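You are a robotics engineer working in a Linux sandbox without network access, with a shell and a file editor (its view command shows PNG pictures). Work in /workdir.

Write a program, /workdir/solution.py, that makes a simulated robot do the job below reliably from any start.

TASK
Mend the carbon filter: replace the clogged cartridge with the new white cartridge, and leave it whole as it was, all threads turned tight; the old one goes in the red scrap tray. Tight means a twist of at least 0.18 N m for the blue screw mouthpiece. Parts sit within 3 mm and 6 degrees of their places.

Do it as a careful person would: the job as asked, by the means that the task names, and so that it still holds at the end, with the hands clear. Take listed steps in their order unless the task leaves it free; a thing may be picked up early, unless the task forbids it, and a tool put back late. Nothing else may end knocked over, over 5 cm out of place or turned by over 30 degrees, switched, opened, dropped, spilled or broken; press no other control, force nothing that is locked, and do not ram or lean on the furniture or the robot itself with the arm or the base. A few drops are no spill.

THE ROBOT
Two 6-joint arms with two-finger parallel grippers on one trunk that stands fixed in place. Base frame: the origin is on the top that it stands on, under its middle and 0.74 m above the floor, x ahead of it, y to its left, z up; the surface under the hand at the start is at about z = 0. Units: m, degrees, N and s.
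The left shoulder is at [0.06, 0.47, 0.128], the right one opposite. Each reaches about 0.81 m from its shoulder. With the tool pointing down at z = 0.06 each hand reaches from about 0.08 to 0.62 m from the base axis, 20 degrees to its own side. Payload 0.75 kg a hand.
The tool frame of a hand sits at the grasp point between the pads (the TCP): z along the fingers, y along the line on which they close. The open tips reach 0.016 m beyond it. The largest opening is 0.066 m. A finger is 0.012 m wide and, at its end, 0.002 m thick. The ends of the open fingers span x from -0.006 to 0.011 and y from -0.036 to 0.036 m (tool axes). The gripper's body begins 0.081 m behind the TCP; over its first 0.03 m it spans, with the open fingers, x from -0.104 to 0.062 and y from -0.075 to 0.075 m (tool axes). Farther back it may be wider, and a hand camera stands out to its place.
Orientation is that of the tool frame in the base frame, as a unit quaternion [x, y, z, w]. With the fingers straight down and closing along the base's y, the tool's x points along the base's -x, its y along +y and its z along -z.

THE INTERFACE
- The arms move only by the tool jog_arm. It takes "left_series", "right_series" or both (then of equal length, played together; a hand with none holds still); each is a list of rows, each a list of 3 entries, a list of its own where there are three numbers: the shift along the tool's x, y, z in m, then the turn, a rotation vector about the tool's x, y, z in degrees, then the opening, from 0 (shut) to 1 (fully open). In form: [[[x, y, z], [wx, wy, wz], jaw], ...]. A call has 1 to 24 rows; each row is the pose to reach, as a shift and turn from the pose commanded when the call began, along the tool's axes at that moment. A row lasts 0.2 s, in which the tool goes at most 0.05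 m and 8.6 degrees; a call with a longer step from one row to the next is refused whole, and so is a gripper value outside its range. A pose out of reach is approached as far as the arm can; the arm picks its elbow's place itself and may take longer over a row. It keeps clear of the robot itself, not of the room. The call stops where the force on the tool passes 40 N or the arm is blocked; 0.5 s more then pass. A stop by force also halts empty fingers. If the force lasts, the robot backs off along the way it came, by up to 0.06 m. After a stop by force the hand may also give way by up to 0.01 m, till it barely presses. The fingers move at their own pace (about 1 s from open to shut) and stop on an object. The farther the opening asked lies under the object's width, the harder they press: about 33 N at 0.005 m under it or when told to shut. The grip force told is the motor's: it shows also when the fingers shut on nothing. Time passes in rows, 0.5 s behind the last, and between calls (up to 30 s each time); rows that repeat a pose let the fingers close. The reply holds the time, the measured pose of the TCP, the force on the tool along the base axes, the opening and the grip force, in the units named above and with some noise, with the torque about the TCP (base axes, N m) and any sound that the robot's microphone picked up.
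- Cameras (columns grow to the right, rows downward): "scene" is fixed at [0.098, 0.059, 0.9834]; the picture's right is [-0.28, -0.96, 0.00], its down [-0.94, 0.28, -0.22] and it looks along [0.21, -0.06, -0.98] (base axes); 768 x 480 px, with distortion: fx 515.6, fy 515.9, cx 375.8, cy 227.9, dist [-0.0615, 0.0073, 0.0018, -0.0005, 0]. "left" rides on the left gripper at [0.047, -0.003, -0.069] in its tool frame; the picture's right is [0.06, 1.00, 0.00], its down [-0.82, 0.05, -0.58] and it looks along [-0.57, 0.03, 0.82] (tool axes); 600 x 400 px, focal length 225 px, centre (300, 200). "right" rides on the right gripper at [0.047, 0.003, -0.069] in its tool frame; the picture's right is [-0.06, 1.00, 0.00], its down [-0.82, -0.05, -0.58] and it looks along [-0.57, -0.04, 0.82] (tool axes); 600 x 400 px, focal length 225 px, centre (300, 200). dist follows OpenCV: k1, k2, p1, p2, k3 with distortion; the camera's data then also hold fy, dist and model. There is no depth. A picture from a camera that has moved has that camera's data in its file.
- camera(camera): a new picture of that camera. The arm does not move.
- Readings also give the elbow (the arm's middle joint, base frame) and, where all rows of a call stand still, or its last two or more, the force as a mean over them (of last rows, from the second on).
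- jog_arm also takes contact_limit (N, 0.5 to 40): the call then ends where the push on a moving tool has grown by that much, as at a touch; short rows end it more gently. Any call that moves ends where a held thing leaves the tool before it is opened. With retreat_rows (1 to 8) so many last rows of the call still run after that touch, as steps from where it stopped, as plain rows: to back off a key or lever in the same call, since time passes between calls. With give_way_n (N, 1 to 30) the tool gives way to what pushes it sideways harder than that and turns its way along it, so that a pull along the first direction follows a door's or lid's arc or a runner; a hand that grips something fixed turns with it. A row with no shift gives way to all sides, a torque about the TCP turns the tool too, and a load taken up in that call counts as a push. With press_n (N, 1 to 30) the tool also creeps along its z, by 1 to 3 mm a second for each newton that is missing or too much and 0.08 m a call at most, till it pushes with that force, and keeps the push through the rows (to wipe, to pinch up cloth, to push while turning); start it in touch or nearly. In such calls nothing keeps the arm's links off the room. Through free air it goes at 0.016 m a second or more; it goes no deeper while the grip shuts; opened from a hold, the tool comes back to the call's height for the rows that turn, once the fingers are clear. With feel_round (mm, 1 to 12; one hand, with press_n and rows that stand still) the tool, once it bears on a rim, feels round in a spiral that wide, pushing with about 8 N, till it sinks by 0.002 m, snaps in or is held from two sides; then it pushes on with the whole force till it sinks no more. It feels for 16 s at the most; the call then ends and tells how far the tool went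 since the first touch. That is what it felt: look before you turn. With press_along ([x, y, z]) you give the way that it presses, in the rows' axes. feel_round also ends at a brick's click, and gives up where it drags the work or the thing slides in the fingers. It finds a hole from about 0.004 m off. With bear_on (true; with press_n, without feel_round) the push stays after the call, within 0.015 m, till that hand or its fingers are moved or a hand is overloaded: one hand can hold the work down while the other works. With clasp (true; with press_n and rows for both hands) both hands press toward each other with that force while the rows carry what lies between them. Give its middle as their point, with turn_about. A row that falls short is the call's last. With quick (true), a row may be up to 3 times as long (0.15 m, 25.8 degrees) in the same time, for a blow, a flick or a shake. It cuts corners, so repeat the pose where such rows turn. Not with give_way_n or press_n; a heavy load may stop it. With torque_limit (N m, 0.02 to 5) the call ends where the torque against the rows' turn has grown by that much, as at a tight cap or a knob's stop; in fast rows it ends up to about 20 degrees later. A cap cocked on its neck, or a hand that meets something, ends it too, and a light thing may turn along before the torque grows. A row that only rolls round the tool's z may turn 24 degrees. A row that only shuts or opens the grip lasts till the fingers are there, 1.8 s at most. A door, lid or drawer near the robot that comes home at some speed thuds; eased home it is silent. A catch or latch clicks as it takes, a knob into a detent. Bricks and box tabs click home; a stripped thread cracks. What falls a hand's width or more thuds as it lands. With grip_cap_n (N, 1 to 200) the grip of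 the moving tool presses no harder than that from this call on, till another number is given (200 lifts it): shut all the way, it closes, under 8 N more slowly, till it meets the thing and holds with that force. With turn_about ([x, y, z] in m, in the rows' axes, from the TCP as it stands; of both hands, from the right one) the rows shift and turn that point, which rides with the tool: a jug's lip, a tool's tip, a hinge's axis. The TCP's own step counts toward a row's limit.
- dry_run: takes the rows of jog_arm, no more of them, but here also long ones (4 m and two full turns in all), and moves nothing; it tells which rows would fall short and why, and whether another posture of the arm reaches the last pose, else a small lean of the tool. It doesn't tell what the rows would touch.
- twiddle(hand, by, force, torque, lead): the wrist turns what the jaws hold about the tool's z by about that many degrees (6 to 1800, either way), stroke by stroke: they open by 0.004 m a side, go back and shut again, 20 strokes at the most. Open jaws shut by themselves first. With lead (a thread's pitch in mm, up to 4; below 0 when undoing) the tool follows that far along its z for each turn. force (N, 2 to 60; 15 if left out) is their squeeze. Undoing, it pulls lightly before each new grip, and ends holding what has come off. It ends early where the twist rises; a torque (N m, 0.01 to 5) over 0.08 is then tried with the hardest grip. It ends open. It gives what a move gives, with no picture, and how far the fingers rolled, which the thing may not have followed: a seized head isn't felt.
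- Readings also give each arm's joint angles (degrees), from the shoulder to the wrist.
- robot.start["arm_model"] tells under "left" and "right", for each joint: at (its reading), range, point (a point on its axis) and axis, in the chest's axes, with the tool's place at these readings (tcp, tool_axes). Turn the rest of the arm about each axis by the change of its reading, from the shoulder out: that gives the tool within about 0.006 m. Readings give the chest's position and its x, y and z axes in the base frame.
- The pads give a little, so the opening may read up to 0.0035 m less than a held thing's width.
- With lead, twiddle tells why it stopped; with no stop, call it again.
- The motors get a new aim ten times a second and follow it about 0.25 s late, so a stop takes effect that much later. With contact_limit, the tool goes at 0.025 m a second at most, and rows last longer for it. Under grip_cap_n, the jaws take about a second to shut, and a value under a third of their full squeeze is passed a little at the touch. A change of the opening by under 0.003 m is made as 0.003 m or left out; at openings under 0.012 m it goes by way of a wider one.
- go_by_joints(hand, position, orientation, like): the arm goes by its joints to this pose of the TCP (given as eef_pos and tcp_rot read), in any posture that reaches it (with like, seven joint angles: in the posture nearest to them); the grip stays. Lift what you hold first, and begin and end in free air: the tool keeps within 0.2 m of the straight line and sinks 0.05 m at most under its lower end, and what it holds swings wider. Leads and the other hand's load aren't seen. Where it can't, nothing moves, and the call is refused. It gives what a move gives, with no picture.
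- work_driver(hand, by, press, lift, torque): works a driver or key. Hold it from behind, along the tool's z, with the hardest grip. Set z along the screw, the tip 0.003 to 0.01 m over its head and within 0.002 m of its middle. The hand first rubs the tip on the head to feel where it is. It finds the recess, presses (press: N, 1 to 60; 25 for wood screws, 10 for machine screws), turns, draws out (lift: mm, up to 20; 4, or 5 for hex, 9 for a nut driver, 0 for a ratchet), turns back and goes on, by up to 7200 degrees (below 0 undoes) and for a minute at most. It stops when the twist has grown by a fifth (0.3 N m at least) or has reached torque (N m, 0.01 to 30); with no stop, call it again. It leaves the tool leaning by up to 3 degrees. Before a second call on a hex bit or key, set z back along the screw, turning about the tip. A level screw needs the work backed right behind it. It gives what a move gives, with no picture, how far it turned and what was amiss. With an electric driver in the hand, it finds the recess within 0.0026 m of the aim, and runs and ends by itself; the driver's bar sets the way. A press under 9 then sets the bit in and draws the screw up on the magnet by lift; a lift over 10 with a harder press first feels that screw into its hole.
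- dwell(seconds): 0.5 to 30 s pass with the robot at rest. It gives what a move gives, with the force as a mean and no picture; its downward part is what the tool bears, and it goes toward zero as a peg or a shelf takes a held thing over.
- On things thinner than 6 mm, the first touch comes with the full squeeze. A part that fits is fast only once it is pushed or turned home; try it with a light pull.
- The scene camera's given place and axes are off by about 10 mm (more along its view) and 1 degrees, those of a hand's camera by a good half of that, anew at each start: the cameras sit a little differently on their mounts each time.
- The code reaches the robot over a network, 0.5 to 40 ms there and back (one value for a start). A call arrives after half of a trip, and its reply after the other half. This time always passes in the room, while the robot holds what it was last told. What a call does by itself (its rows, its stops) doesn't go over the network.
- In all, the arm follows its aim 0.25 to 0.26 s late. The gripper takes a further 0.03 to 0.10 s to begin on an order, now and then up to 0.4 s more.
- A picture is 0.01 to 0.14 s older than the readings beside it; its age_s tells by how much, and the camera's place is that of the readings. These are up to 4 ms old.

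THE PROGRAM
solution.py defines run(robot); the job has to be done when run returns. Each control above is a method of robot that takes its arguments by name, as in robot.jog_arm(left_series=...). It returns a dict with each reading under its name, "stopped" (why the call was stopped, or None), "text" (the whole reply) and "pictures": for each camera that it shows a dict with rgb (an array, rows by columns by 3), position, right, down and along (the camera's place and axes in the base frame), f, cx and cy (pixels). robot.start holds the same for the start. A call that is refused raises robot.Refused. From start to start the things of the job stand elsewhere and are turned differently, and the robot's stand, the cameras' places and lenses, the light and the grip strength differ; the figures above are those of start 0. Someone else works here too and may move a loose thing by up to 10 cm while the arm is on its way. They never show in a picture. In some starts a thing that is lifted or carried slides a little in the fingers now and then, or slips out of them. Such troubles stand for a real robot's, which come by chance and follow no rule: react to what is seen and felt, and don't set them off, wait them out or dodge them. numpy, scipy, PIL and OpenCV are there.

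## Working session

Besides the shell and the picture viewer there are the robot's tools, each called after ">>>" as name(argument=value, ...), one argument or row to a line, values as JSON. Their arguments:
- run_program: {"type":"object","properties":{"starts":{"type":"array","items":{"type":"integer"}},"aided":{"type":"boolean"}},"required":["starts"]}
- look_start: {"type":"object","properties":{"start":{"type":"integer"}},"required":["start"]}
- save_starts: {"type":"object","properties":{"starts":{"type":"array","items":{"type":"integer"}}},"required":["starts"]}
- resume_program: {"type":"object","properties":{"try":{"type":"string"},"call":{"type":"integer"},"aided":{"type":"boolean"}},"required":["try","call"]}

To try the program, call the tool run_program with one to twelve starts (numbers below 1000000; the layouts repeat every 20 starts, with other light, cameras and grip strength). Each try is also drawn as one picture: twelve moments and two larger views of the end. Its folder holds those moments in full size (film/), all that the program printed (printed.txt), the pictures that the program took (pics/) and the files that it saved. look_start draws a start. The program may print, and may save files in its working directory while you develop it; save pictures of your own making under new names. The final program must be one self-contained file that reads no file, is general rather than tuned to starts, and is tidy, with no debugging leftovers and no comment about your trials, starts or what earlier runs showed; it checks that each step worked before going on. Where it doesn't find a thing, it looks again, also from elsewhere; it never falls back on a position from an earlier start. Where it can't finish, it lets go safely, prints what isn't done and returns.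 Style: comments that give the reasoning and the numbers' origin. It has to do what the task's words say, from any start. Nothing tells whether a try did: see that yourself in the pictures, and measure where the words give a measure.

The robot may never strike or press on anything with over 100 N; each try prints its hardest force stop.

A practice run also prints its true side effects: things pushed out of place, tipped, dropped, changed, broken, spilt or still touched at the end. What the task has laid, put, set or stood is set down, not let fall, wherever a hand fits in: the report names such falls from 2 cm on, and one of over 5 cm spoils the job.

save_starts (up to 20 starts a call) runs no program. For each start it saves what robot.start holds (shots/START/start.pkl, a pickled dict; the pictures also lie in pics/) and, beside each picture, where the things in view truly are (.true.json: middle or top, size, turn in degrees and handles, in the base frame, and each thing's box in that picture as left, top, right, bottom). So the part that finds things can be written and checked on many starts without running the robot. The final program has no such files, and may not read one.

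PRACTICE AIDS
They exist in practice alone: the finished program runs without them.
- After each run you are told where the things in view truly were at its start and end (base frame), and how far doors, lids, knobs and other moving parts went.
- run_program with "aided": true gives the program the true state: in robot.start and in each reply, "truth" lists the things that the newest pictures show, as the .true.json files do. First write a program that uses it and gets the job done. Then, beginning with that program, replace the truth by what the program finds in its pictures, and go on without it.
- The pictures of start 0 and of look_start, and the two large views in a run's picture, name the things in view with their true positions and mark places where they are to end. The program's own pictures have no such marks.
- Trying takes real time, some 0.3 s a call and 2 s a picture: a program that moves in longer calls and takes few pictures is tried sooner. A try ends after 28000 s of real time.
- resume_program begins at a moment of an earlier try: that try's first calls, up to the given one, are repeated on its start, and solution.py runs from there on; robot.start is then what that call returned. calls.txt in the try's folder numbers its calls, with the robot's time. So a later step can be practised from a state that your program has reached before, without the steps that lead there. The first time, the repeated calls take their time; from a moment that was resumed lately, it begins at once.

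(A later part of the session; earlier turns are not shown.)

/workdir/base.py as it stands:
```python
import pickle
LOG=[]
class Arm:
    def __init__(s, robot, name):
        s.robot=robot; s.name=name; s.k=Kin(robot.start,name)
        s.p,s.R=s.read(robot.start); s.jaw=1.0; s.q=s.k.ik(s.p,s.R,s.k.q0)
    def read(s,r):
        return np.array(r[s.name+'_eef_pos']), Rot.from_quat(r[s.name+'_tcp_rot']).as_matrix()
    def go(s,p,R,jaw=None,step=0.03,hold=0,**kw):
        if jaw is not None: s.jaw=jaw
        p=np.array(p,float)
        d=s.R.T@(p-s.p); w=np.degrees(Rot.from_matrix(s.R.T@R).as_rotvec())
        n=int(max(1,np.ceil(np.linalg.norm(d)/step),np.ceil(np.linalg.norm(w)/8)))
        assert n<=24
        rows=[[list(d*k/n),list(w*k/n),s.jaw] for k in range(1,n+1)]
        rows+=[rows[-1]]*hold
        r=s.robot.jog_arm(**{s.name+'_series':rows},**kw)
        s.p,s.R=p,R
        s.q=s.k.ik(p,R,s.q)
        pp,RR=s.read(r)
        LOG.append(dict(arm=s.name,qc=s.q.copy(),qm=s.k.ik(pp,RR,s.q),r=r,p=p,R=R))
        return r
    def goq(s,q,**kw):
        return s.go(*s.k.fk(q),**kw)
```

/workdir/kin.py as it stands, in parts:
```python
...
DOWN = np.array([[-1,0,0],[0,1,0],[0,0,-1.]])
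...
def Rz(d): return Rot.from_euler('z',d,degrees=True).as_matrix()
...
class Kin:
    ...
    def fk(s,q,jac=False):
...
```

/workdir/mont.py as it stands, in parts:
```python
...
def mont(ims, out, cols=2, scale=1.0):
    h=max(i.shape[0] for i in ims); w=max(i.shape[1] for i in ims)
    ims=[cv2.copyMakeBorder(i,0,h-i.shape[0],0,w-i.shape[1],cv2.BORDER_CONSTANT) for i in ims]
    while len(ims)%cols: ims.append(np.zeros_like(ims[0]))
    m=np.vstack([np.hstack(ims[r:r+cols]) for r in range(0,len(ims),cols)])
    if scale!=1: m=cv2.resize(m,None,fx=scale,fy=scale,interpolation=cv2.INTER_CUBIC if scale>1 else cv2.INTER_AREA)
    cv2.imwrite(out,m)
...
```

>>> run_program(
  starts=[0,1,2],
  aided=true,
)

```text
start 0: the program ran to its end; ended at 98 s after 102 calls; force stops 0; side effects: none; picture: runs/003_start0/film.png
truly, at the start (base frame, m): white cartridge middle [0.273, -0.193, 0.031], turned 171.0 degrees; glass filter dome middle [0.355, 0.052, 0.065], turned -90.0 degrees; blue screw mouthpiece middle [0.355, 0.052, 0.121], turned -90.0 degrees; scrap top [0.315, 0.287, 0.015], turned -90.0 degrees; steel filter foot middle [0.366, 0.052, 0.064], turned -90.0 degrees; red scrap tray middle [0.315, 0.287, 0.02], turned -90.0 degrees; green work board middle [0.465, 0.052, 0.006], turned -90.0 degrees; filter leaflet middle [0.622, 0.052, 0.144], turned -90.0 degrees
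truly, at the end (base frame, m): white cartridge middle [0.273, -0.193, 0.031], turned 171.0 degrees; glass filter dome middle [0.355, 0.052, 0.065], turned -90.0 degrees; blue screw mouthpiece middle [0.355, 0.052, 0.121], turned -90.0 degrees; scrap top [0.315, 0.287, 0.015], turned -90.0 degrees; steel filter foot middle [0.366, 0.052, 0.064], turned -90.0 degrees; red scrap tray middle [0.315, 0.287, 0.02], turned -90.0 degrees; green work board middle [0.465, 0.052, 0.006], turned -90.0 degrees; filter leaflet middle [0.622, 0.052, 0.144], turned -90.0 degrees

start 1: the program ran to its end; ended at 98 s after 102 calls; force stops 0; side effects: none; picture: runs/003_start1/film.png
truly, at the start (base frame, m): white cartridge middle [0.228, -0.262, 0.031], turned -54.0 degrees; glass filter dome middle [0.255, 0.002, 0.065], turned -90.0 degrees; blue screw mouthpiece middle [0.255, 0.002, 0.121], turned -90.0 degrees; scrap top [0.215, 0.237, 0.015], turned -90.0 degrees; filter leaflet middle [0.522, 0.002, 0.144], turned -90.0 degrees; steel filter foot middle [0.266, 0.002, 0.064], turned -90.0 degrees; green work board middle [0.365, 0.002, 0.006], turned -90.0 degrees; red scrap tray middle [0.215, 0.237, 0.02], turned -90.0 degrees
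truly, at the end (base frame, m): white cartridge middle [0.228, -0.262, 0.031], turned -54.0 degrees; glass filter dome middle [0.255, 0.002, 0.065], turned -90.0 degrees; blue screw mouthpiece middle [0.255, 0.002, 0.121], turned -90.0 degrees; scrap top [0.215, 0.237, 0.015], turned -90.0 degrees; red scrap tray middle [0.215, 0.237, 0.02], turned -90.0 degrees; steel filter foot middle [0.266, 0.002, 0.064], turned -90.0 degrees; green work board middle [0.365, 0.002, 0.006], turned -90.0 degrees; filter leaflet middle [0.522, 0.002, 0.144], turned -90.0 degrees

start 2: the program ran to its end; ended at 97 s after 102 calls; force stops 0; side effects: none; picture: runs/003_start2/film.png
truly, at the start (base frame, m): white cartridge middle [0.253, -0.219, 0.031], turned -56.0 degrees; glass filter dome middle [0.255, 0.002, 0.065], turned -90.0 degrees; blue screw mouthpiece middle [0.255, 0.002, 0.121], turned -90.0 degrees; scrap top [0.215, 0.237, 0.015], turned -90.0 degrees; filter leaflet middle [0.522, 0.002, 0.144], turned -90.0 degrees; steel filter foot middle [0.266, 0.002, 0.064], turned -90.0 degrees; red scrap tray middle [0.215, 0.237, 0.02], turned -90.0 degrees; green work board middle [0.365, 0.002, 0.006], turned -90.0 degrees
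truly, at the end (base frame, m): white cartridge middle [0.253, -0.219, 0.031], turned -56.0 degrees; glass filter dome middle [0.255, 0.002, 0.065], turned -90.0 degrees; blue screw mouthpiece middle [0.255, 0.002, 0.121], turned -90.0 degrees; scrap top [0.215, 0.237, 0.015], turned -90.0 degrees; red scrap tray middle [0.215, 0.237, 0.02], turned -90.0 degrees; steel filter foot middle [0.266, 0.002, 0.064], turned -90.0 degrees; green work board middle [0.365, 0.002, 0.006], turned -90.0 degrees; filter leaflet middle [0.522, 0.002, 0.144], turned -90.0 degrees
```

```bash
cd /workdir; python3 -c "import matplotlib; print(matplotlib.__version__)"; cat > plot.py <<'EOF'
import numpy as np, cv2
COL=[(200,0,0),(0,0,220),(0,150,0),(160,0,160),(0,140,200),(100,100,100)]
def panel(series,title='',w=380,h=260,dots=True):
    im=np.full((h,w,3),255,np.uint8)
    X=np.concatenate([np.asarray(s[0],float) for s in series]);Y=np.concatenate([np.asarray(s[1],float) for s in series])
    x0,x1,y0,y1=X.min(),X.max(),Y.min(),Y.max()
    if y1==y0:y1+=1
    if x1==x0:x1+=1
    f=lambda x,y:(int(45+(x-x0)/(x1-x0)*(w-55)),int(h-20-(y-y0)/(y1-y0)*(h-40)))
    if y0<0<y1: cv2.line(im,f(x0,0),f(x1,0),(200,200,200))
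    for k,(x,y) in enumerate(series):
        P=[f(a,b) for a,b in zip(x,y)]
        for a,b in zip(P,P[1:]): cv2.line(im,a,b,COL[k%6],1,cv2.LINE_AA)
        if dots:
            for a in P: cv2.circle(im,a,2,COL[k%6],-1)
    for t,p in ((title,(60,12)),('%.3g'%y1,(0,24)),('%.3g'%y0,(0,h-20)),('%.3g'%x0,(40,h-4)),('%.3g'%x1,(w-45,h-4))): cv2.putText(im,t,p,0,0.42,(0,0,0),1,cv2.LINE_AA)
    return im
EOF
python3 -c "
import pickle, numpy as np
from plot import *; from mont import mont
ims=[]
D=[pickle.load(open(f'runs/003_start{i}/log.pkl','rb')) for i in range(3)]
for arm in ['left','right']:
  for j in range(6):
    S=[]
    for st,L in D:
        L=[l for l in L if l['arm']==arm]
        qc=np.degrees([l['qc'] for l in L]); qm=np.degrees([l['qm'] for l in L])
        S.append((np.arange(len(L)),qm[:,j]-qc[:,j]))
    ims.append(panel(S,f'{arm} j{j} qm-qc'))
mont(ims,'v/m.png',3)
st,L=D[0]
np.set_printoptions(suppress=True,linewidth=200)
for l in L[:51:2]: print(np.degrees(l['qc']).round(2),np.degrees(l['qm']-l['qc']).round(2),l['r']['left_joint angles'],l['r']['left_wrist_force'],l['r']['left_torque'])
"
```

```text
[56.71  4.66 89.65  0.   85.73 -0.33] [-0.23  1.08 -0.67 -0.02  0.52  0.31] [56.5, 5.7, 0.0, 89.1, 0.0, 86.2, -0.1] [7.4, -10.0, 5.3] [0.27, 0.09, -0.01]
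[57.01  4.96 89.95  0.6  86.33  0.27] [ 0.01  0.66 -0.15 -0.3  -0.44 -0.04] [57.0, 5.6, 0.0, 89.7, 0.3, 86.0, 0.3] [6.2, -9.3, 2.9] [0.0, -0.11, -0.03]
[57.61  5.56 90.55  1.8  87.53  1.47] [-0.03  0.1  -0.4  -0.42 -0.39 -0.24] [57.6, 5.6, 0.0, 90.2, 1.4, 87.1, 1.2] [3.8, -4.4, 2.9] [-0.18, -0.23, -0.04]
[58.21  6.16 91.15  3.   88.73  2.67] [-0.06 -0.51 -0.4  -0.24 -0.19  0.01] [58.2, 5.7, 0.0, 90.7, 2.7, 88.6, 2.6] [1.5, -1.1, 2.9] [-0.17, -0.21, -0.02]
[57.84  5.78 90.78  2.25 87.98  1.92] [ 0.28 -0.2   0.07 -0.04  0.32  0.41] [58.2, 5.7, 0.0, 90.8, 2.2, 88.4, 2.3] [-2.8, 3.9, -1.0] [0.14, 0.17, 0.01]
[57.46  5.41 90.4   1.5  87.23  1.17] [ 0.1   0.25  0.33  0.23 -0.08  0.21] [57.6, 5.7, 0.0, 90.7, 1.7, 87.2, 1.4] [0.0, 0.1, -1.2] [0.2, 0.22, 0.03]
[57.09  5.03 90.03  0.75 86.48  0.42] [ 0.33  0.64  0.43 -0.11  0.22  0.28] [57.5, 5.6, 0.0, 90.5, 0.6, 86.7, 0.7] [-2.3, 2.5, -4.7] [0.22, 0.25, 0.04]
[56.71  4.66 89.65  0.   85.73 -0.33] [0.29 0.96 0.47 0.06 0.36 0.16] [57.0, 5.6, 0.0, 90.1, 0.1, 86.1, -0.1] [-2.0, 2.6, -5.1] [0.18, 0.19, 0.06]
[56.34  4.28 89.28 -0.75 84.98 -1.08] [ 0.13  1.1   0.63  0.19 -0.07  0.07] [56.4, 5.4, 0.0, 89.9, -0.5, 85.0, -1.0] [0.9, -3.4, -3.0] [0.19, 0.23, 0.05]
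[55.96  3.91 88.9  -1.5  84.23 -1.83] [0.18 1.33 0.52 0.15 0.3  0.15] [56.2, 5.3, 0.0, 89.3, -1.4, 84.6, -1.6] [-1.1, -0.3, -5.7] [0.22, 0.24, 0.03]
[55.59  3.53 88.53 -2.25 83.48 -2.58] [0.15 1.36 0.33 0.24 0.36 0.14] [55.8, 4.9, 0.0, 88.9, -2.0, 83.8, -2.5] [-0.8, -0.4, -5.4] [0.17, 0.22, 0.05]
[55.21  3.16 88.15 -3.   82.73 -3.33] [ 0.27  1.22  0.45 -0.02  0.32  0.57] [55.5, 4.3, 0.0, 88.7, -3.0, 83.0, -2.9] [-0.2, -2.2, -4.0] [0.21, 0.25, 0.04]
[55.59  3.53 88.53 -2.25 83.48 -2.58] [ 0.04  0.79  0.02 -0.42 -0.36 -0.07] [55.6, 4.3, 0.0, 88.6, -2.6, 83.1, -2.8] [4.3, -4.7, -1.8] [-0.19, -0.22, -0.09]
[55.96  3.91 88.9  -1.5  84.23 -1.83] [-0.09  0.36 -0.1  -0.11 -0.43 -0.26] [55.9, 4.3, 0.0, 88.8, -1.6, 83.8, -2.1] [5.7, -7.2, 3.7] [0.0, -0.11, -0.03]
[56.34  4.28 89.28 -0.75 84.98 -1.08] [-0.    0.02 -0.31 -0.21 -0.29 -0.2 ] [56.3, 4.3, 0.0, 89.0, -1.0, 84.7, -1.3] [3.0, -4.2, 3.4] [-0.2, -0.25, -0.06]
[56.71  4.66 89.65  0.   85.73 -0.33] [-0.19 -0.38 -0.23 -0.18 -0.46 -0.41] [56.6, 4.3, 0.0, 89.4, -0.2, 85.3, -0.6] [3.2, -3.5, 4.6] [-0.2, -0.22, -0.02]
[57.09  5.03 90.03  0.75 86.48  0.42] [ 0.06 -0.67 -0.28 -0.53 -0.14 -0.15] [57.2, 4.4, 0.0, 89.7, 0.2, 86.3, 0.3] [0.3, 0.7, 1.3] [-0.2, -0.25, -0.04]
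[57.46  5.41 90.4   1.5  87.23  1.17] [-0.05 -0.62 -0.49 -0.25 -0.36 -0.19] [57.5, 4.8, 0.0, 89.9, 1.2, 87.0, 1.0] [2.0, -1.4, 4.1] [-0.18, -0.21, -0.01]
[57.84  5.78 90.78  2.25 87.98  1.92] [-0.03 -0.61 -0.46 -0.32 -0.3  -0.24] [57.9, 5.2, 0.0, 90.3, 1.9, 87.7, 1.7] [1.5, -2.4, 4.0] [-0.16, -0.21, -0.03]
[58.21  6.16 91.15  3.   88.73  2.67] [ 0.   -0.57 -0.44 -0.46 -0.23 -0.16] [58.2, 5.6, 0.0, 90.7, 2.5, 88.6, 2.6] [0.2, 0.6, 2.6] [-0.19, -0.25, -0.02]
[58.21  6.16 91.15  3.   88.73  2.67] [ 0.13 -0.5  -0.16 -0.48 -0.17 -0.04] [58.4, 5.7, 0.0, 90.9, 2.5, 88.6, 2.6] [-1.8, 1.5, 1.5] [-0.1, -0.14, 0.01]
[55.21  3.16 88.15 -3.   82.73 -3.33] [0.15 1.2  0.48 0.3  0.4  0.26] [55.4, 4.3, 0.0, 88.6, -2.7, 83.1, -3.0] [-1.1, -0.9, -5.8] [0.15, 0.23, 0.05]
[55.21  3.16 88.15 -3.   82.73 -3.33] [0.23 1.34 0.25 0.19 0.56 0.5 ] [55.4, 4.5, 0.0, 88.3, -2.8, 83.4, -2.9] [-0.6, 0.1, -6.3] [0.19, 0.25, 0.04]
[55.81  3.76 88.75 -1.8  83.93 -2.13] [0.19 1.4  0.3  0.19 0.53 0.07] [56.0, 5.1, 0.0, 89.1, -1.6, 84.4, -2.0] [0.1, -0.1, -5.6] [0.15, 0.22, 0.03]
[55.81  3.76 88.75 -1.8  83.93 -2.13] [0.23 1.07 0.69 0.09 0.26 0.13] [56.0, 4.8, 0.0, 89.4, -1.6, 84.2, -2.1] [-0.8, -1.0, -4.5] [0.22, 0.2, 0.03]
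[56.71  4.66 89.65  0.   85.73 -0.33] [0.07 0.23 0.42 0.29 0.36 0.08] [56.8, 4.8, 0.0, 90.1, 0.3, 86.1, -0.3] [-4.9, 4.7, -4.6] [0.21, 0.27, 0.07]Traceback (most recent call last):
  File "<string>", line 1, in <module>
    import matplotlib; print(matplotlib.__version__)
    ^^^^^^^^^^^^^^^^^
ModuleNotFoundError: No module named 'matplotlib'
```

View /workdir/v/m.png

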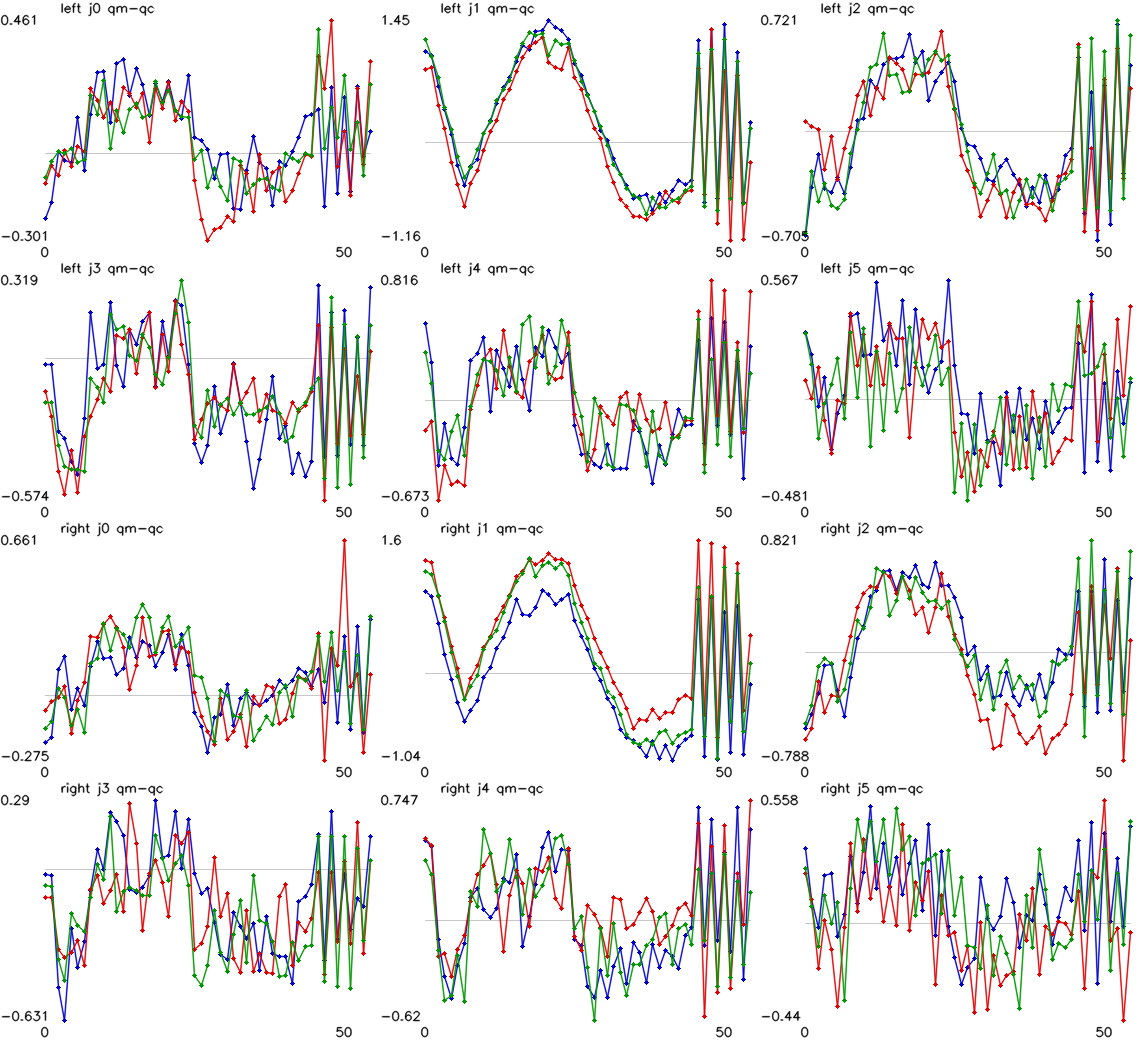

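```bash
cd /workdir; python3 -c "
import pickle, numpy as np
from plot import *; from mont import mont
from kin import *
np.set_printoptions(suppress=True,linewidth=200)
ims=[]
D=[pickle.load(open(f'runs/003_start{i}/log.pkl','rb')) for i in range(3)]
for arm in ['left','right']:
  for j in range(3):
    S=[]
    for st,L in D:
        L=[l for l in L if l['arm']!=arm]
        P=np.array([l['r'][arm+'_eef_pos'] for l in L])*1000
        S.append(([l['r']['time'] for l in L],P[:,j]-P[0,j]))
    ims.append(panel(S,f'idle {arm} xyz{j}'))
for j in range(6):
    S=[]
    for st,L in D:
        L=[l for l in L if l['arm']=='left'][:45]
        qc=np.degrees([l['qc'] for l in L]); qm=np.degrees([l['qm'] for l in L])
        S.append((qc[:,j],qm[:,j]))
    ims.append(panel(S,f'j{j} qm vs qc'))
mont(ims,'v/m.png',3)
for st,L in D:
  for l in L[37:46]: print(l['r']['time'],np.degrees(l['qm']-l['qc']).round(2),l['r']['left_eef_pos'],l['r']['left_joint angles'],l['r']['left_wrist_force'],l['r']['left_torque'])
print(L[40]['r']['text'])
"
```

```text
28.8 [-0.04 -0.72 -0.28 -0.27 -0.43 -0.01] [0.2501, 0.1504, 0.1913] [58.0, 5.2, 0.0, 90.7, 2.4, 88.0, 2.3] [1.6, -1.4, 3.7] [-0.15, -0.18, -0.05]
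29.5 [ 0.   -0.57 -0.44 -0.46 -0.23 -0.16] [0.2473, 0.1508, 0.1891] [58.2, 5.6, 0.0, 90.7, 2.5, 88.6, 2.6] [0.2, 0.6, 2.6] [-0.19, -0.25, -0.02]
33.0 [ 0.06 -0.45 -0.37 -0.39 -0.06 -0.11] [0.2464, 0.1511, 0.1881] [58.3, 5.6, 0.0, 90.9, 2.5, 88.6, 2.6] [1.1, 0.8, 2.3] [-0.1, -0.13, -0.04]
36.5 [ 0.13 -0.5  -0.16 -0.48 -0.17 -0.04] [0.246, 0.1515, 0.1873] [58.4, 5.7, 0.0, 90.9, 2.5, 88.6, 2.6] [-1.8, 1.5, 1.5] [-0.1, -0.14, 0.01]
40.0 [ 0.13 -0.45 -0.11 -0.42 -0.16 -0.04] [0.2457, 0.1515, 0.1868] [58.4, 5.7, 0.0, 91.0, 2.5, 88.6, 2.6] [-0.8, 1.3, 1.5] [-0.07, -0.12, -0.01]
41.1 [0.15 1.2  0.48 0.3  0.4  0.26] [0.2923, 0.15, 0.208] [55.4, 4.3, 0.0, 88.6, -2.7, 83.1, -3.0] [-1.1, -0.9, -5.8] [0.15, 0.23, 0.05]
42.2 [-0.18 -0.71 -0.53 -0.4  -0.29 -0.35] [0.2484, 0.1509, 0.1905] [58.1, 5.4, 0.0, 90.6, 2.6, 88.4, 2.4] [1.6, -1.2, 3.8] [-0.2, -0.27, 0.01]
43.4 [0.23 1.34 0.25 0.19 0.56 0.5 ] [0.2925, 0.1495, 0.2083] [55.4, 4.5, 0.0, 88.3, -2.8, 83.4, -2.9] [-0.6, 0.1, -6.3] [0.19, 0.25, 0.04]
44.5 [-0.14 -0.67 -0.7  -0.39 -0.17 -0.3 ] [0.2483, 0.1505, 0.1911] [58.1, 5.4, 0.0, 90.5, 2.6, 88.6, 2.4] [1.1, -1.1, 3.7] [-0.19, -0.24, -0.02]
28.7 [-0.17 -0.59 -0.58 -0.26 -0.02 -0.07] [0.2507, 0.1509, 0.192] [57.9, 5.4, 0.0, 90.3, 2.4, 88.4, 2.2] [0.0, 0.6, 2.6] [-0.19, -0.23, 0.02]
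29.4 [-0.13 -0.7  -0.45 -0.18 -0.26 -0.31] [0.2472, 0.1507, 0.19] [58.1, 5.4, 0.0, 90.7, 2.8, 88.4, 2.4] [1.3, -1.3, 3.1] [-0.22, -0.19, 0.01]
32.9 [-0.07 -0.72 -0.29 -0.21 -0.24 -0.25] [0.2466, 0.1512, 0.1894] [58.1, 5.4, 0.0, 90.9, 2.8, 88.5, 2.4] [0.0, 0.8, 2.0] [-0.13, -0.17, -0.01]
36.4 [-0.   -0.59 -0.27 -0.19 -0.13 -0.19] [0.246, 0.1512, 0.1885] [58.2, 5.5, 0.0, 91.0, 2.9, 88.5, 2.4] [-1.0, 0.9, 2.4] [-0.11, -0.15, 0.0]
39.9 [-0.01 -0.58 -0.19 -0.13 -0.13 -0.2 ] [0.2457, 0.1514, 0.188] [58.2, 5.5, 0.0, 91.0, 2.9, 88.6, 2.4] [-1.0, 1.7, 1.5] [-0.13, -0.11, 0.01]
41.0 [0.34 0.87 0.56 0.13 0.61 0.35] [0.2909, 0.1508, 0.2098] [55.5, 4.0, 0.0, 88.7, -2.8, 83.4, -3.0] [0.0, -0.5, -4.9] [0.21, 0.26, 0.08]
42.1 [ 0.22 -0.62 -0.65 -0.57 -0.43  0.22] [0.2472, 0.149, 0.1904] [58.4, 5.5, 0.0, 90.6, 2.5, 88.3, 2.9] [0.8, -0.7, 3.5] [-0.25, -0.18, -0.02]
43.2 [ 0.46  1.34 -0.11  0.13  0.82  0.46] [0.2916, 0.1483, 0.2102] [55.7, 4.5, 0.0, 88.1, -2.9, 83.5, -2.9] [0.6, -0.3, -4.2] [0.2, 0.24, 0.03]
44.4 [-0.05 -0.96 -0.64 -0.34 -0.1  -0.2 ] [0.2472, 0.1508, 0.1927] [58.2, 5.2, 0.0, 90.5, 2.6, 88.7, 2.5] [1.2, -1.0, 4.1] [-0.24, -0.22, 0.02]
28.6 [-0.   -0.78 -0.33 -0.34 -0.42 -0.32] [0.2501, 0.1503, 0.1919] [58.0, 5.2, 0.0, 90.6, 2.4, 87.9, 2.0] [1.1, -3.1, 3.7] [-0.23, -0.26, -0.03]
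29.3 [-0.02 -0.69 -0.51 -0.31 -0.25  0.07] [0.2471, 0.1504, 0.1903] [58.2, 5.4, 0.0, 90.7, 2.8, 88.5, 2.6] [1.5, -0.8, 3.5] [-0.18, -0.21, -0.03]
32.8 [-0.03 -0.67 -0.34 -0.2  -0.25 -0.06] [0.2465, 0.1508, 0.1893] [58.2, 5.5, 0.0, 90.8, 2.8, 88.5, 2.7] [0.2, 0.7, 3.5] [-0.15, -0.15, 0.0]
36.3 [-0.   -0.58 -0.3  -0.18 -0.12  0.07] [0.246, 0.1511, 0.1886] [58.2, 5.5, 0.0, 90.9, 2.8, 88.5, 2.7] [0.8, 0.1, 1.7] [-0.13, -0.17, 0.0]
39.8 [-0.01 -0.52 -0.26 -0.12 -0.12  0.06] [0.2458, 0.1511, 0.188] [58.2, 5.6, 0.0, 91.0, 2.8, 88.6, 2.7] [-0.4, 0.6, 1.1] [-0.12, -0.15, 0.02]
41.0 [ 0.43  1.06  0.54 -0.08  0.55  0.47] [0.2913, 0.1504, 0.2087] [55.6, 4.2, 0.0, 88.7, -3.1, 83.3, -2.8] [-1.1, 0.5, -5.5] [0.21, 0.23, 0.04]
42.1 [ 0.02 -0.76 -0.5  -0.49 -0.49  0.11] [0.2478, 0.15, 0.1906] [58.2, 5.4, 0.0, 90.7, 2.6, 88.3, 2.8] [1.0, -1.5, 3.5] [-0.24, -0.22, -0.01]
43.2 [0.16 1.1  0.6  0.25 0.28 0.12] [0.2923, 0.1502, 0.2081] [55.4, 4.3, 0.0, 88.6, -2.8, 83.2, -3.2] [0.7, -1.3, -4.7] [0.2, 0.27, 0.01]
44.3 [ 0.05 -0.81 -0.49 -0.52 -0.3   0.16] [0.2473, 0.1506, 0.1909] [58.3, 5.3, 0.0, 90.7, 2.4, 88.4, 2.9] [1.6, -2.6, 3.4] [-0.2, -0.24, -0.01]
time: 36.3
left_eef_pos: [0.246, 0.1511, 0.1886]
left_tcp_rot: [0.463, 0.885, 0.001, -0.05]
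left_wrist_force: [0.8, 0.1, 1.7]
left_mean force: [0.05, 0.37, 1.95]
left_torque: [-0.13, -0.17, 0.0]
left_grip_width: 0.0659
left_grasp_force: 0.1
left_joint angles: [58.2, 5.5, 0.0, 90.9, 2.8, 88.5, 2.7]
left_elbow: [0.1059, 0.3951, 0.4209]
right_eef_pos: [0.3249, -0.14, 0.2672]
right_tcp_rot: [-0.001, 1.0, -0.004, -0.005]
right_wrist_force: [-0.7, -0.7, -0.7]
right_mean force: [-0.54, -0.37, -0.29]
right_torque: [-0.01, -0.01, 0.0]
right_grip_width: 0.0659
right_grasp_force: 0.0
right_joint angles: [51.2, 14.5, 0.0, 63.3, 0.1, 103.0, 51.0]
right_elbow: [0.143, -0.3671, 0.4039]
chest position: [0.0001, -0.0001, 0.128]
chest axes: [[1.0, 0.0, 0.0], [0.0, 1.0, 0.0], [0.0, 0.0, 1.0]]
```

View /workdir/v/m.png

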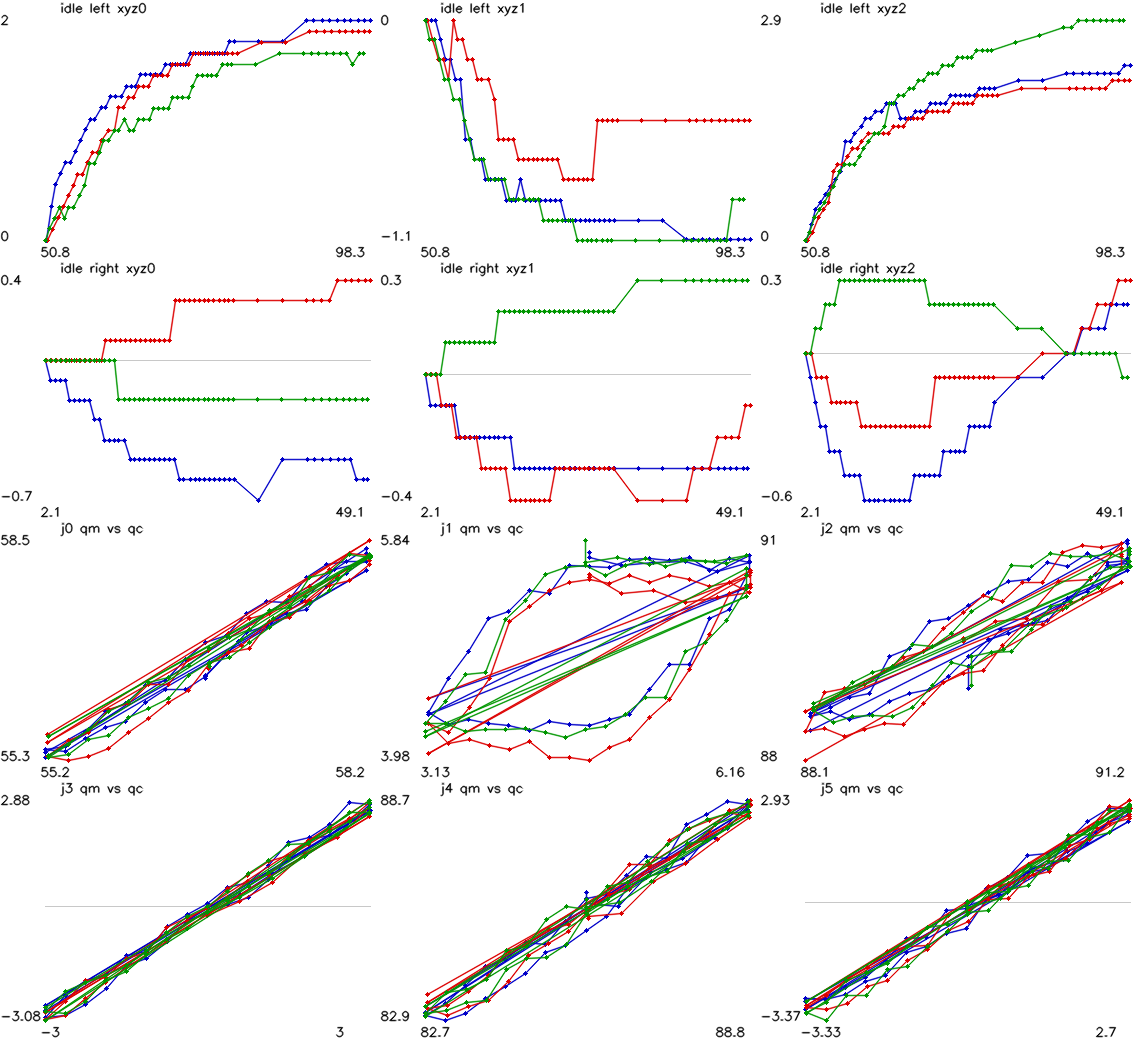

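```bash
cd /workdir; cat kin.py base.py > solution.py; cat >> solution.py <<'EOF'
def run(robot):
    T={t['name']:t for t in robot.start['truth']}
    L=Arm(robot,'left'); Rr=Arm(robot,'right')
    Rr.go([0.25,-0.25,0.25],DOWN)
    A=L
    R=Rz(-57)@DOWN; p=np.array([0.27,0.15,0.17])
    A.go(p,R)
    def tag(t): LOG[-1]['tag']=t
    for i in range(12): A.go(p,R); tag('hold')
    for i in range(12): A.go(p+[0,0,0.0001*(i%2)],R); tag('tiny')
    for i in range(12): A.go(p+[0,0,0.001*(i%2)],R); tag('1mm')
    for i in range(12): A.go(p+[0,0,0.04*(i%2)],R); tag('fast')
    for i in range(12): A.go(p+[0,0,0.04*(i%2)],R,step=0.002); tag('slow')
    for i in range(12): A.go(p+[0,0,0.04*(i%2)],R,hold=5); tag('fasthold')
    for i in range(12): A.go(p+[0,0,0.04*(i%2)],R,contact_limit=30); tag('contact')
    for i in range(12): A.go(p+[0,0,0.04*(i%2)],R,step=0.002,contact_limit=30); tag('contactslow')
    pickle.dump((robot.start,LOG),open('log.pkl','wb'))
EOF
```

```text
(no output)
```

>>> run_program(
  starts=[0],
  aided=true,
)

```text
start 0: the program ran to its end; ended at 202 s after 98 calls; force stops 0; side effects: none; picture: runs/004_start0/film.png
truly, at the start (base frame, m): white cartridge middle [0.273, -0.193, 0.031], turned 171.0 degrees; glass filter dome middle [0.355, 0.052, 0.065], turned -90.0 degrees; blue screw mouthpiece middle [0.355, 0.052, 0.121], turned -90.0 degrees; scrap top [0.315, 0.287, 0.015], turned -90.0 degrees; steel filter foot middle [0.366, 0.052, 0.064], turned -90.0 degrees; red scrap tray middle [0.315, 0.287, 0.02], turned -90.0 degrees; green work board middle [0.465, 0.052, 0.006], turned -90.0 degrees; filter leaflet middle [0.622, 0.052, 0.144], turned -90.0 degrees
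truly, at the end (base frame, m): white cartridge middle [0.273, -0.193, 0.031], turned 171.0 degrees; glass filter dome middle [0.355, 0.052, 0.065], turned -90.0 degrees; blue screw mouthpiece middle [0.355, 0.052, 0.121], turned -90.0 degrees; scrap top [0.315, 0.287, 0.015], turned -90.0 degrees; steel filter foot middle [0.366, 0.052, 0.064], turned -90.0 degrees; red scrap tray middle [0.315, 0.287, 0.02], turned -90.0 degrees; green work board middle [0.465, 0.052, 0.006], turned -90.0 degrees; filter leaflet middle [0.622, 0.052, 0.144], turned -90.0 degrees
```

```bash
cd /workdir; python3 -c "
import pickle, numpy as np
np.set_printoptions(suppress=True,linewidth=200)
st,L=pickle.load(open('runs/004_start0/log.pkl','rb'))
for l in L[2:]: print(l['tag'],l['r']['time'],np.degrees(l['qm']-l['qc']).round(2),((l['r']['left_eef_pos']-l['p'])*1000).round(1),l['r']['stopped'] or '')
"
```

```text
hold 4.8 [-0.06  0.5  -0.61 -0.15  0.32  0.51] [ 1.8 -1.1 -0.2] 
hold 5.5 [-0.08  0.54 -0.64 -0.09  0.41  0.32] [ 1.7 -1.  -0.3] 
hold 6.2 [-0.07  0.53 -0.61 -0.09  0.39  0.33] [ 1.6 -1.  -0.4] 
hold 6.9 [-0.07  0.51 -0.57 -0.09  0.37  0.33] [ 1.5 -0.9 -0.5] 
hold 7.6 [-0.07  0.51 -0.57 -0.09  0.37  0.33] [ 1.5 -0.9 -0.5] 
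hold 8.3 [-0.05  0.5  -0.54 -0.09  0.34  0.25] [ 1.4 -0.9 -0.6] 
hold 9.0 [-0.05  0.48 -0.5  -0.09  0.34  0.25] [ 1.3 -0.8 -0.6] 
hold 9.8 [-0.05  0.48 -0.49 -0.09  0.32  0.25] [ 1.3 -0.8 -0.7] 
hold 10.5 [-0.05  0.48 -0.49 -0.09  0.32  0.25] [ 1.3 -0.8 -0.7] 
hold 11.2 [-0.01  0.41 -0.41 -0.09  0.31  0.28] [ 0.9 -0.6 -0.6] 
hold 11.9 [-0.01  0.41 -0.41 -0.09  0.31  0.28] [ 0.9 -0.6 -0.6] 
hold 12.6 [-0.02  0.39 -0.39 -0.09  0.31  0.27] [ 0.9 -0.5 -0.6] 
tiny 13.3 [-0.02  0.39 -0.39 -0.09  0.31  0.27] [ 0.9 -0.5 -0.6] 
tiny 14.0 [-0.01  0.39 -0.35 -0.09  0.27  0.29] [ 0.8 -0.5 -0.8] 
tiny 14.8 [-0.01  0.38 -0.36 -0.09  0.29  0.29] [ 0.8 -0.5 -0.7] 
tiny 15.5 [-0.06  0.35 -0.3   0.01  0.21  0.22] [ 0.8 -0.5 -0.8] 
tiny 16.2 [-0.05  0.34 -0.29  0.01  0.2   0.23] [ 0.7 -0.5 -0.8] 
tiny 16.9 [-0.06  0.33 -0.25  0.01  0.18  0.22] [ 0.7 -0.4 -0.9] 
tiny 17.6 [-0.06  0.33 -0.27  0.01  0.2   0.12] [ 0.7 -0.4 -0.8] 
tiny 18.3 [-0.05  0.32 -0.22  0.01  0.16  0.13] [ 0.6 -0.4 -1. ] 
tiny 19.0 [-0.05  0.32 -0.24  0.01  0.18  0.13] [ 0.6 -0.4 -0.9] 
tiny 19.7 [-0.05  0.32 -0.22  0.01  0.16  0.13] [ 0.6 -0.4 -1. ] 
tiny 20.5 [-0.03  0.31 -0.21  0.01  0.15  0.15] [ 0.5 -0.4 -1. ] 
tiny 21.2 [-0.03  0.31 -0.19  0.01  0.14  0.15] [ 0.5 -0.4 -1.1] 
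1mm 21.9 [-0.04  0.3  -0.19  0.01  0.15  0.14] [ 0.5 -0.3 -1. ] 
1mm 22.6 [-0.03  0.32 -0.01  0.01 -0.06  0.15] [ 0.4 -0.3 -2.1] 
1mm 23.3 [-0.03  0.29 -0.16  0.01  0.13  0.15] [ 0.4 -0.3 -1.1] 
1mm 24.0 [-0.03  0.32 -0.01  0.01 -0.06  0.15] [ 0.4 -0.3 -2.1] 
1mm 24.7 [-0.04  0.35 -0.18  0.01  0.09  0.14] [ 0.6 -0.5 -1.4] 
1mm 25.5 [-0.04  0.38 -0.03  0.01 -0.1   0.14] [ 0.6 -0.5 -2.4] 
1mm 26.2 [-0.04  0.35 -0.18  0.01  0.09  0.14] [ 0.6 -0.5 -1.4] 
1mm 26.9 [-0.03  0.38 -0.    0.01 -0.12  0.15] [ 0.5 -0.5 -2.5] 
1mm 27.6 [-0.03  0.34 -0.17  0.01  0.09  0.15] [ 0.5 -0.5 -1.4] 
1mm 28.3 [-0.03  0.37 -0.02  0.01 -0.1   0.15] [ 0.5 -0.5 -2.4] 
1mm 29.0 [-0.03  0.34 -0.17  0.01  0.09  0.15] [ 0.5 -0.5 -1.4] 
1mm 29.7 [-0.03  0.37 -0.02  0.01 -0.1   0.15] [ 0.5 -0.5 -2.4] 
fast 30.4 [-0.03  0.34 -0.17  0.01  0.09  0.15] [ 0.5 -0.5 -1.4] 
fast 31.4 [-0.02  1.06  0.74 -0.06 -0.46  0.17] [  0.4   0.  -10.9] 
fast 32.3 [ 0.    0.22 -0.34 -0.05  0.28  0.14] [ 0.5 -0.5  0.3] 
fast 33.2 [-0.08  1.03  0.8   0.04 -0.56  0.04] [  0.5   0.  -11.1] 
fast 34.1 [-0.04  0.21 -0.66  0.06  0.55  0.08] [ 0.7 -0.9  2. ] 
fast 35.0 [-0.01  0.98  0.6  -0.07 -0.5   0.12] [ 0.7 -0.5 -9.7] 
fast 35.9 [ 0.01  0.16 -0.42  0.    0.26  0.14] [ 0.5 -0.9  1.1] 
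fast 36.9 [-0.    0.96  0.75 -0.02 -0.53  0.13] [  0.2  -0.2 -10.3] 
fast 37.8 [-0.    0.16 -0.46  0.    0.3   0.13] [ 0.6 -0.9  1.3] 
fast 38.7 [-0.03  0.9   0.87 -0.02 -0.58  0.09] [  0.2   0.2 -10.5] 
fast 39.6 [-0.04  0.11 -0.7  -0.01  0.34 -0.01] [ 1.3 -1.5  2.9] 
fast 40.5 [-0.03  0.87  0.95 -0.02 -0.65  0.1 ] [  0.1   0.3 -10.8] 
slow 45.2 [-0.02  0.06 -0.48 -0.01  0.17  0.11] [ 1.  -1.2  2.1] 
slow 49.9 [-0.01  0.82  0.32 -0.02 -0.22  0.12] [ 0.5 -0.5 -7.2] 
slow 54.6 [-0.03 -0.05 -0.43  0.04  0.08  0.09] [ 0.9 -1.3  2.6] 
slow 59.4 [-0.    0.67  0.66 -0.02 -0.4   0.12] [ 0.   0.2 -7.9] 
slow 64.1 [-0.01 -0.16 -0.47  0.04  0.22  0.01] [ 0.6 -1.   3.5] 
slow 68.8 [ 0.    0.62  0.53  0.02 -0.38  0.13] [ 0.  -0.2 -6.9] 
slow 73.5 [-0.02 -0.22 -0.49  0.04  0.3   0.1 ] [ 0.5 -0.8  4. ] 
slow 78.2 [-0.03  0.55  0.58  0.02 -0.36  0.1 ] [ 0.   0.2 -6.7] 
slow 82.9 [ 0.05 -0.29 -0.55 -0.07  0.23  0.19] [ 0.7 -1.2  4.8] 
slow 87.7 [-0.03  0.44  0.72  0.02 -0.39  0.09] [-0.3  0.7 -6.7] 
slow 92.4 [-0.   -0.35 -0.46  0.03  0.14  0.12] [ 0.6 -1.1  4.7] 
slow 97.1 [ 0.01  0.49  0.45 -0.03 -0.27  0.14] [ 0.   0.1 -5.6] 
fasthold 99.0 [ 0.04 -0.35 -0.32 -0.07  0.06  0.08] [ 0.5 -0.8  4. ] 
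fasthold 100.9 [ 0.04  0.45  0.67 -0.03 -0.45  0.17] [-0.3  0.2 -6.5] 
fasthold 102.8 [ 0.03 -0.41 -0.3  -0.07  0.1   0.17] [ 0.4 -0.5  4.3] 
fasthold 104.7 [-0.01  0.44  0.66  0.02 -0.34  0.11] [-0.4  0.6 -6.4] 
fasthold 106.7 [-0.01 -0.42 -0.31  0.03  0.06  0.11] [ 0.4 -0.7  4.4] 
fasthold 108.6 [ 0.02  0.44  0.63 -0.03 -0.4   0.15] [-0.2  0.3 -6.2] 
fasthold 110.5 [-0.03 -0.42 -0.28  0.03  0.04  0.09] [ 0.5 -0.6  4.3] 
fasthold 112.4 [ 0.01  0.41  0.8   0.02 -0.44  0.13] [-0.6  0.7 -6.9] 
fasthold 114.3 [ 0.03 -0.38 -0.26 -0.02  0.13  0.16] [ 0.1 -0.4  3.9] 
fasthold 116.2 [-0.03  0.42  0.63  0.07 -0.44  0.1 ] [-0.2  0.2 -6.1] 
fasthold 118.1 [ 0.07 -0.41 -0.36 -0.07  0.16  0.21] [ 0.2 -0.7  4.6] 
fasthold 120.0 [ 0.    0.44  0.26  0.02 -0.19  0.13] [ 0.1 -0.3 -4.3] 
contact 122.2 [-0.05 -0.38 -0.73  0.03  0.44  0.07] [ 0.9 -1.   6.3] 
contact 124.3 [ 0.01  0.36  0.75 -0.03 -0.44  0.14] [-0.4  0.7 -6.3] 
contact 126.4 [-0.04 -0.38 -0.41  0.03  0.13  0.08] [ 0.7 -0.8  4.7] 
contact 128.5 [-0.03  0.39  0.71 -0.03 -0.43  0.1 ] [-0.1  0.7 -6.3] 
contact 130.6 [ 0.   -0.44 -0.67 -0.02  0.34  0.13] [ 0.8 -1.1  6.4] 
contact 132.7 [ 0.01  0.4   0.7  -0.03 -0.43  0.14] [-0.3  0.5 -6.3] 
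contact 134.8 [ 0.03 -0.43 -0.41 -0.07  0.23  0.17] [ 0.4 -0.5  5. ] 
contact 137.0 [-0.02  0.44  0.56  0.02 -0.24  0.1 ] [-0.3  0.6 -5.9] 
contact 139.1 [-0.02 -0.41 -0.59  0.03  0.33  0.1 ] [ 0.6 -0.9  5.8] 
contact 141.2 [-0.03  0.37  0.67  0.07 -0.43  0.09] [-0.3  0.4 -6. ] 
contact 143.3 [ 0.02 -0.45 -0.49 -0.02  0.18  0.15] [ 0.6 -1.   5.6] 
contact 145.4 [ 0.04  0.41  0.55 -0.03 -0.29  0.17] [-0.4  0.3 -5.6] 
contactslow 150.1 [ 0.02 -0.47 -0.56 -0.02  0.25  0.05] [ 0.6 -1.   6. ] 
contactslow 154.8 [-0.07  0.42  0.45  0.07 -0.26  0.05] [ 0.1  0.3 -5.2] 
contactslow 159.6 [ 0.04 -0.48 -0.42 -0.02  0.13  0.17] [ 0.4 -0.9  5.4] 
contactslow 164.3 [ 0.06  0.26  0.72 -0.08 -0.41  0.19] [-0.6  0.7 -5.5] 
contactslow 169.0 [-0.01 -0.45 -0.46  0.03  0.24  0.11] [ 0.4 -0.7  5.4] 
contactslow 173.7 [ 0.02  0.43  0.5  -0.03 -0.27  0.14] [-0.2  0.3 -5.5] 
contactslow 178.4 [-0.01 -0.44 -0.43  0.03  0.21  0.11] [ 0.4 -0.7  5.2] 
contactslow 183.1 [ 0.01  0.34  0.62  0.07 -0.35  0.13] [-0.6  0.4 -5.5] 
contactslow 187.8 [ 0.01 -0.47 -0.35  0.03  0.16  0.13] [ 0.2 -0.6  5. ] 
contactslow 192.6 [-0.    0.3   0.6   0.02 -0.38  0.12] [-0.3  0.4 -5.1] 
contactslow 197.3 [-0.01 -0.45 -0.45  0.03  0.23  0.11] [ 0.4 -0.7  5.3] 
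contactslow 202.0 [ 0.01  0.28  0.54  0.02 -0.31  0.03] [-0.4  0.4 -4.7] 
```

```bash
cd /workdir; python3 -c "
import pickle, numpy as np
from plot import *; from mont import mont
from kin import *
np.set_printoptions(suppress=True,linewidth=200)
ims=[]
def tau(st,l):
    k=Kin(st,l['arm']); _,_,J=k.fk(l['qm'],True)
    return J.T@np.r_[l['r'][l['arm']+'_wrist_force'],l['r'][l['arm']+'_torque']]
D=[pickle.load(open(f'runs/003_start{i}/log.pkl','rb')) for i in range(3)]
for j in range(6):
    S=[]
    for st,L in D:
        L=[l for l in L if l['arm']=='left']
        e=np.degrees([l['qm']-l['qc'] for l in L]); t=np.array([tau(st,l) for l in L])
        S.append((e[:,j],t[:,j])); print(j,np.polyfit(t[:,j],e[:,j],1).round(3))
    ims.append(panel(S,f'j{j} tau vs qm-qc'))
st,L=pickle.load(open('runs/004_start0/log.pkl','rb'))
L=L[1:]
e=np.degrees([l['qm']-l['qc'] for l in L]); t=np.array([tau(st,l) for l in L]); T=[l['r']['time'] for l in L]
for j in (1,2,4):
    ims.append(panel([(T,e[:,j])],f'j{j} e')); 
for j in (1,2,4):
    ims.append(panel([(T,t[:,j])],f'j{j} tau')); 
mont(ims,'v/m.png',3)
"
```

```text
0 [0.288 0.065]
0 [0.358 0.038]
0 [0.283 0.052]
1 [0.421 0.203]
1 [0.44  0.003]
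1 [0.425 0.153]
2 [0.159 0.026]
2 [ 0.126 -0.   ]
2 [0.176 0.048]
3 [ 0.768 -0.125]
3 [ 0.541 -0.138]
3 [ 0.741 -0.135]
4 [0.22 0.04]
4 [0.223 0.074]
4 [0.182 0.086]
5 [3.672 0.066]
5 [4.789 0.006]
5 [ 3.656 -0.015]
```

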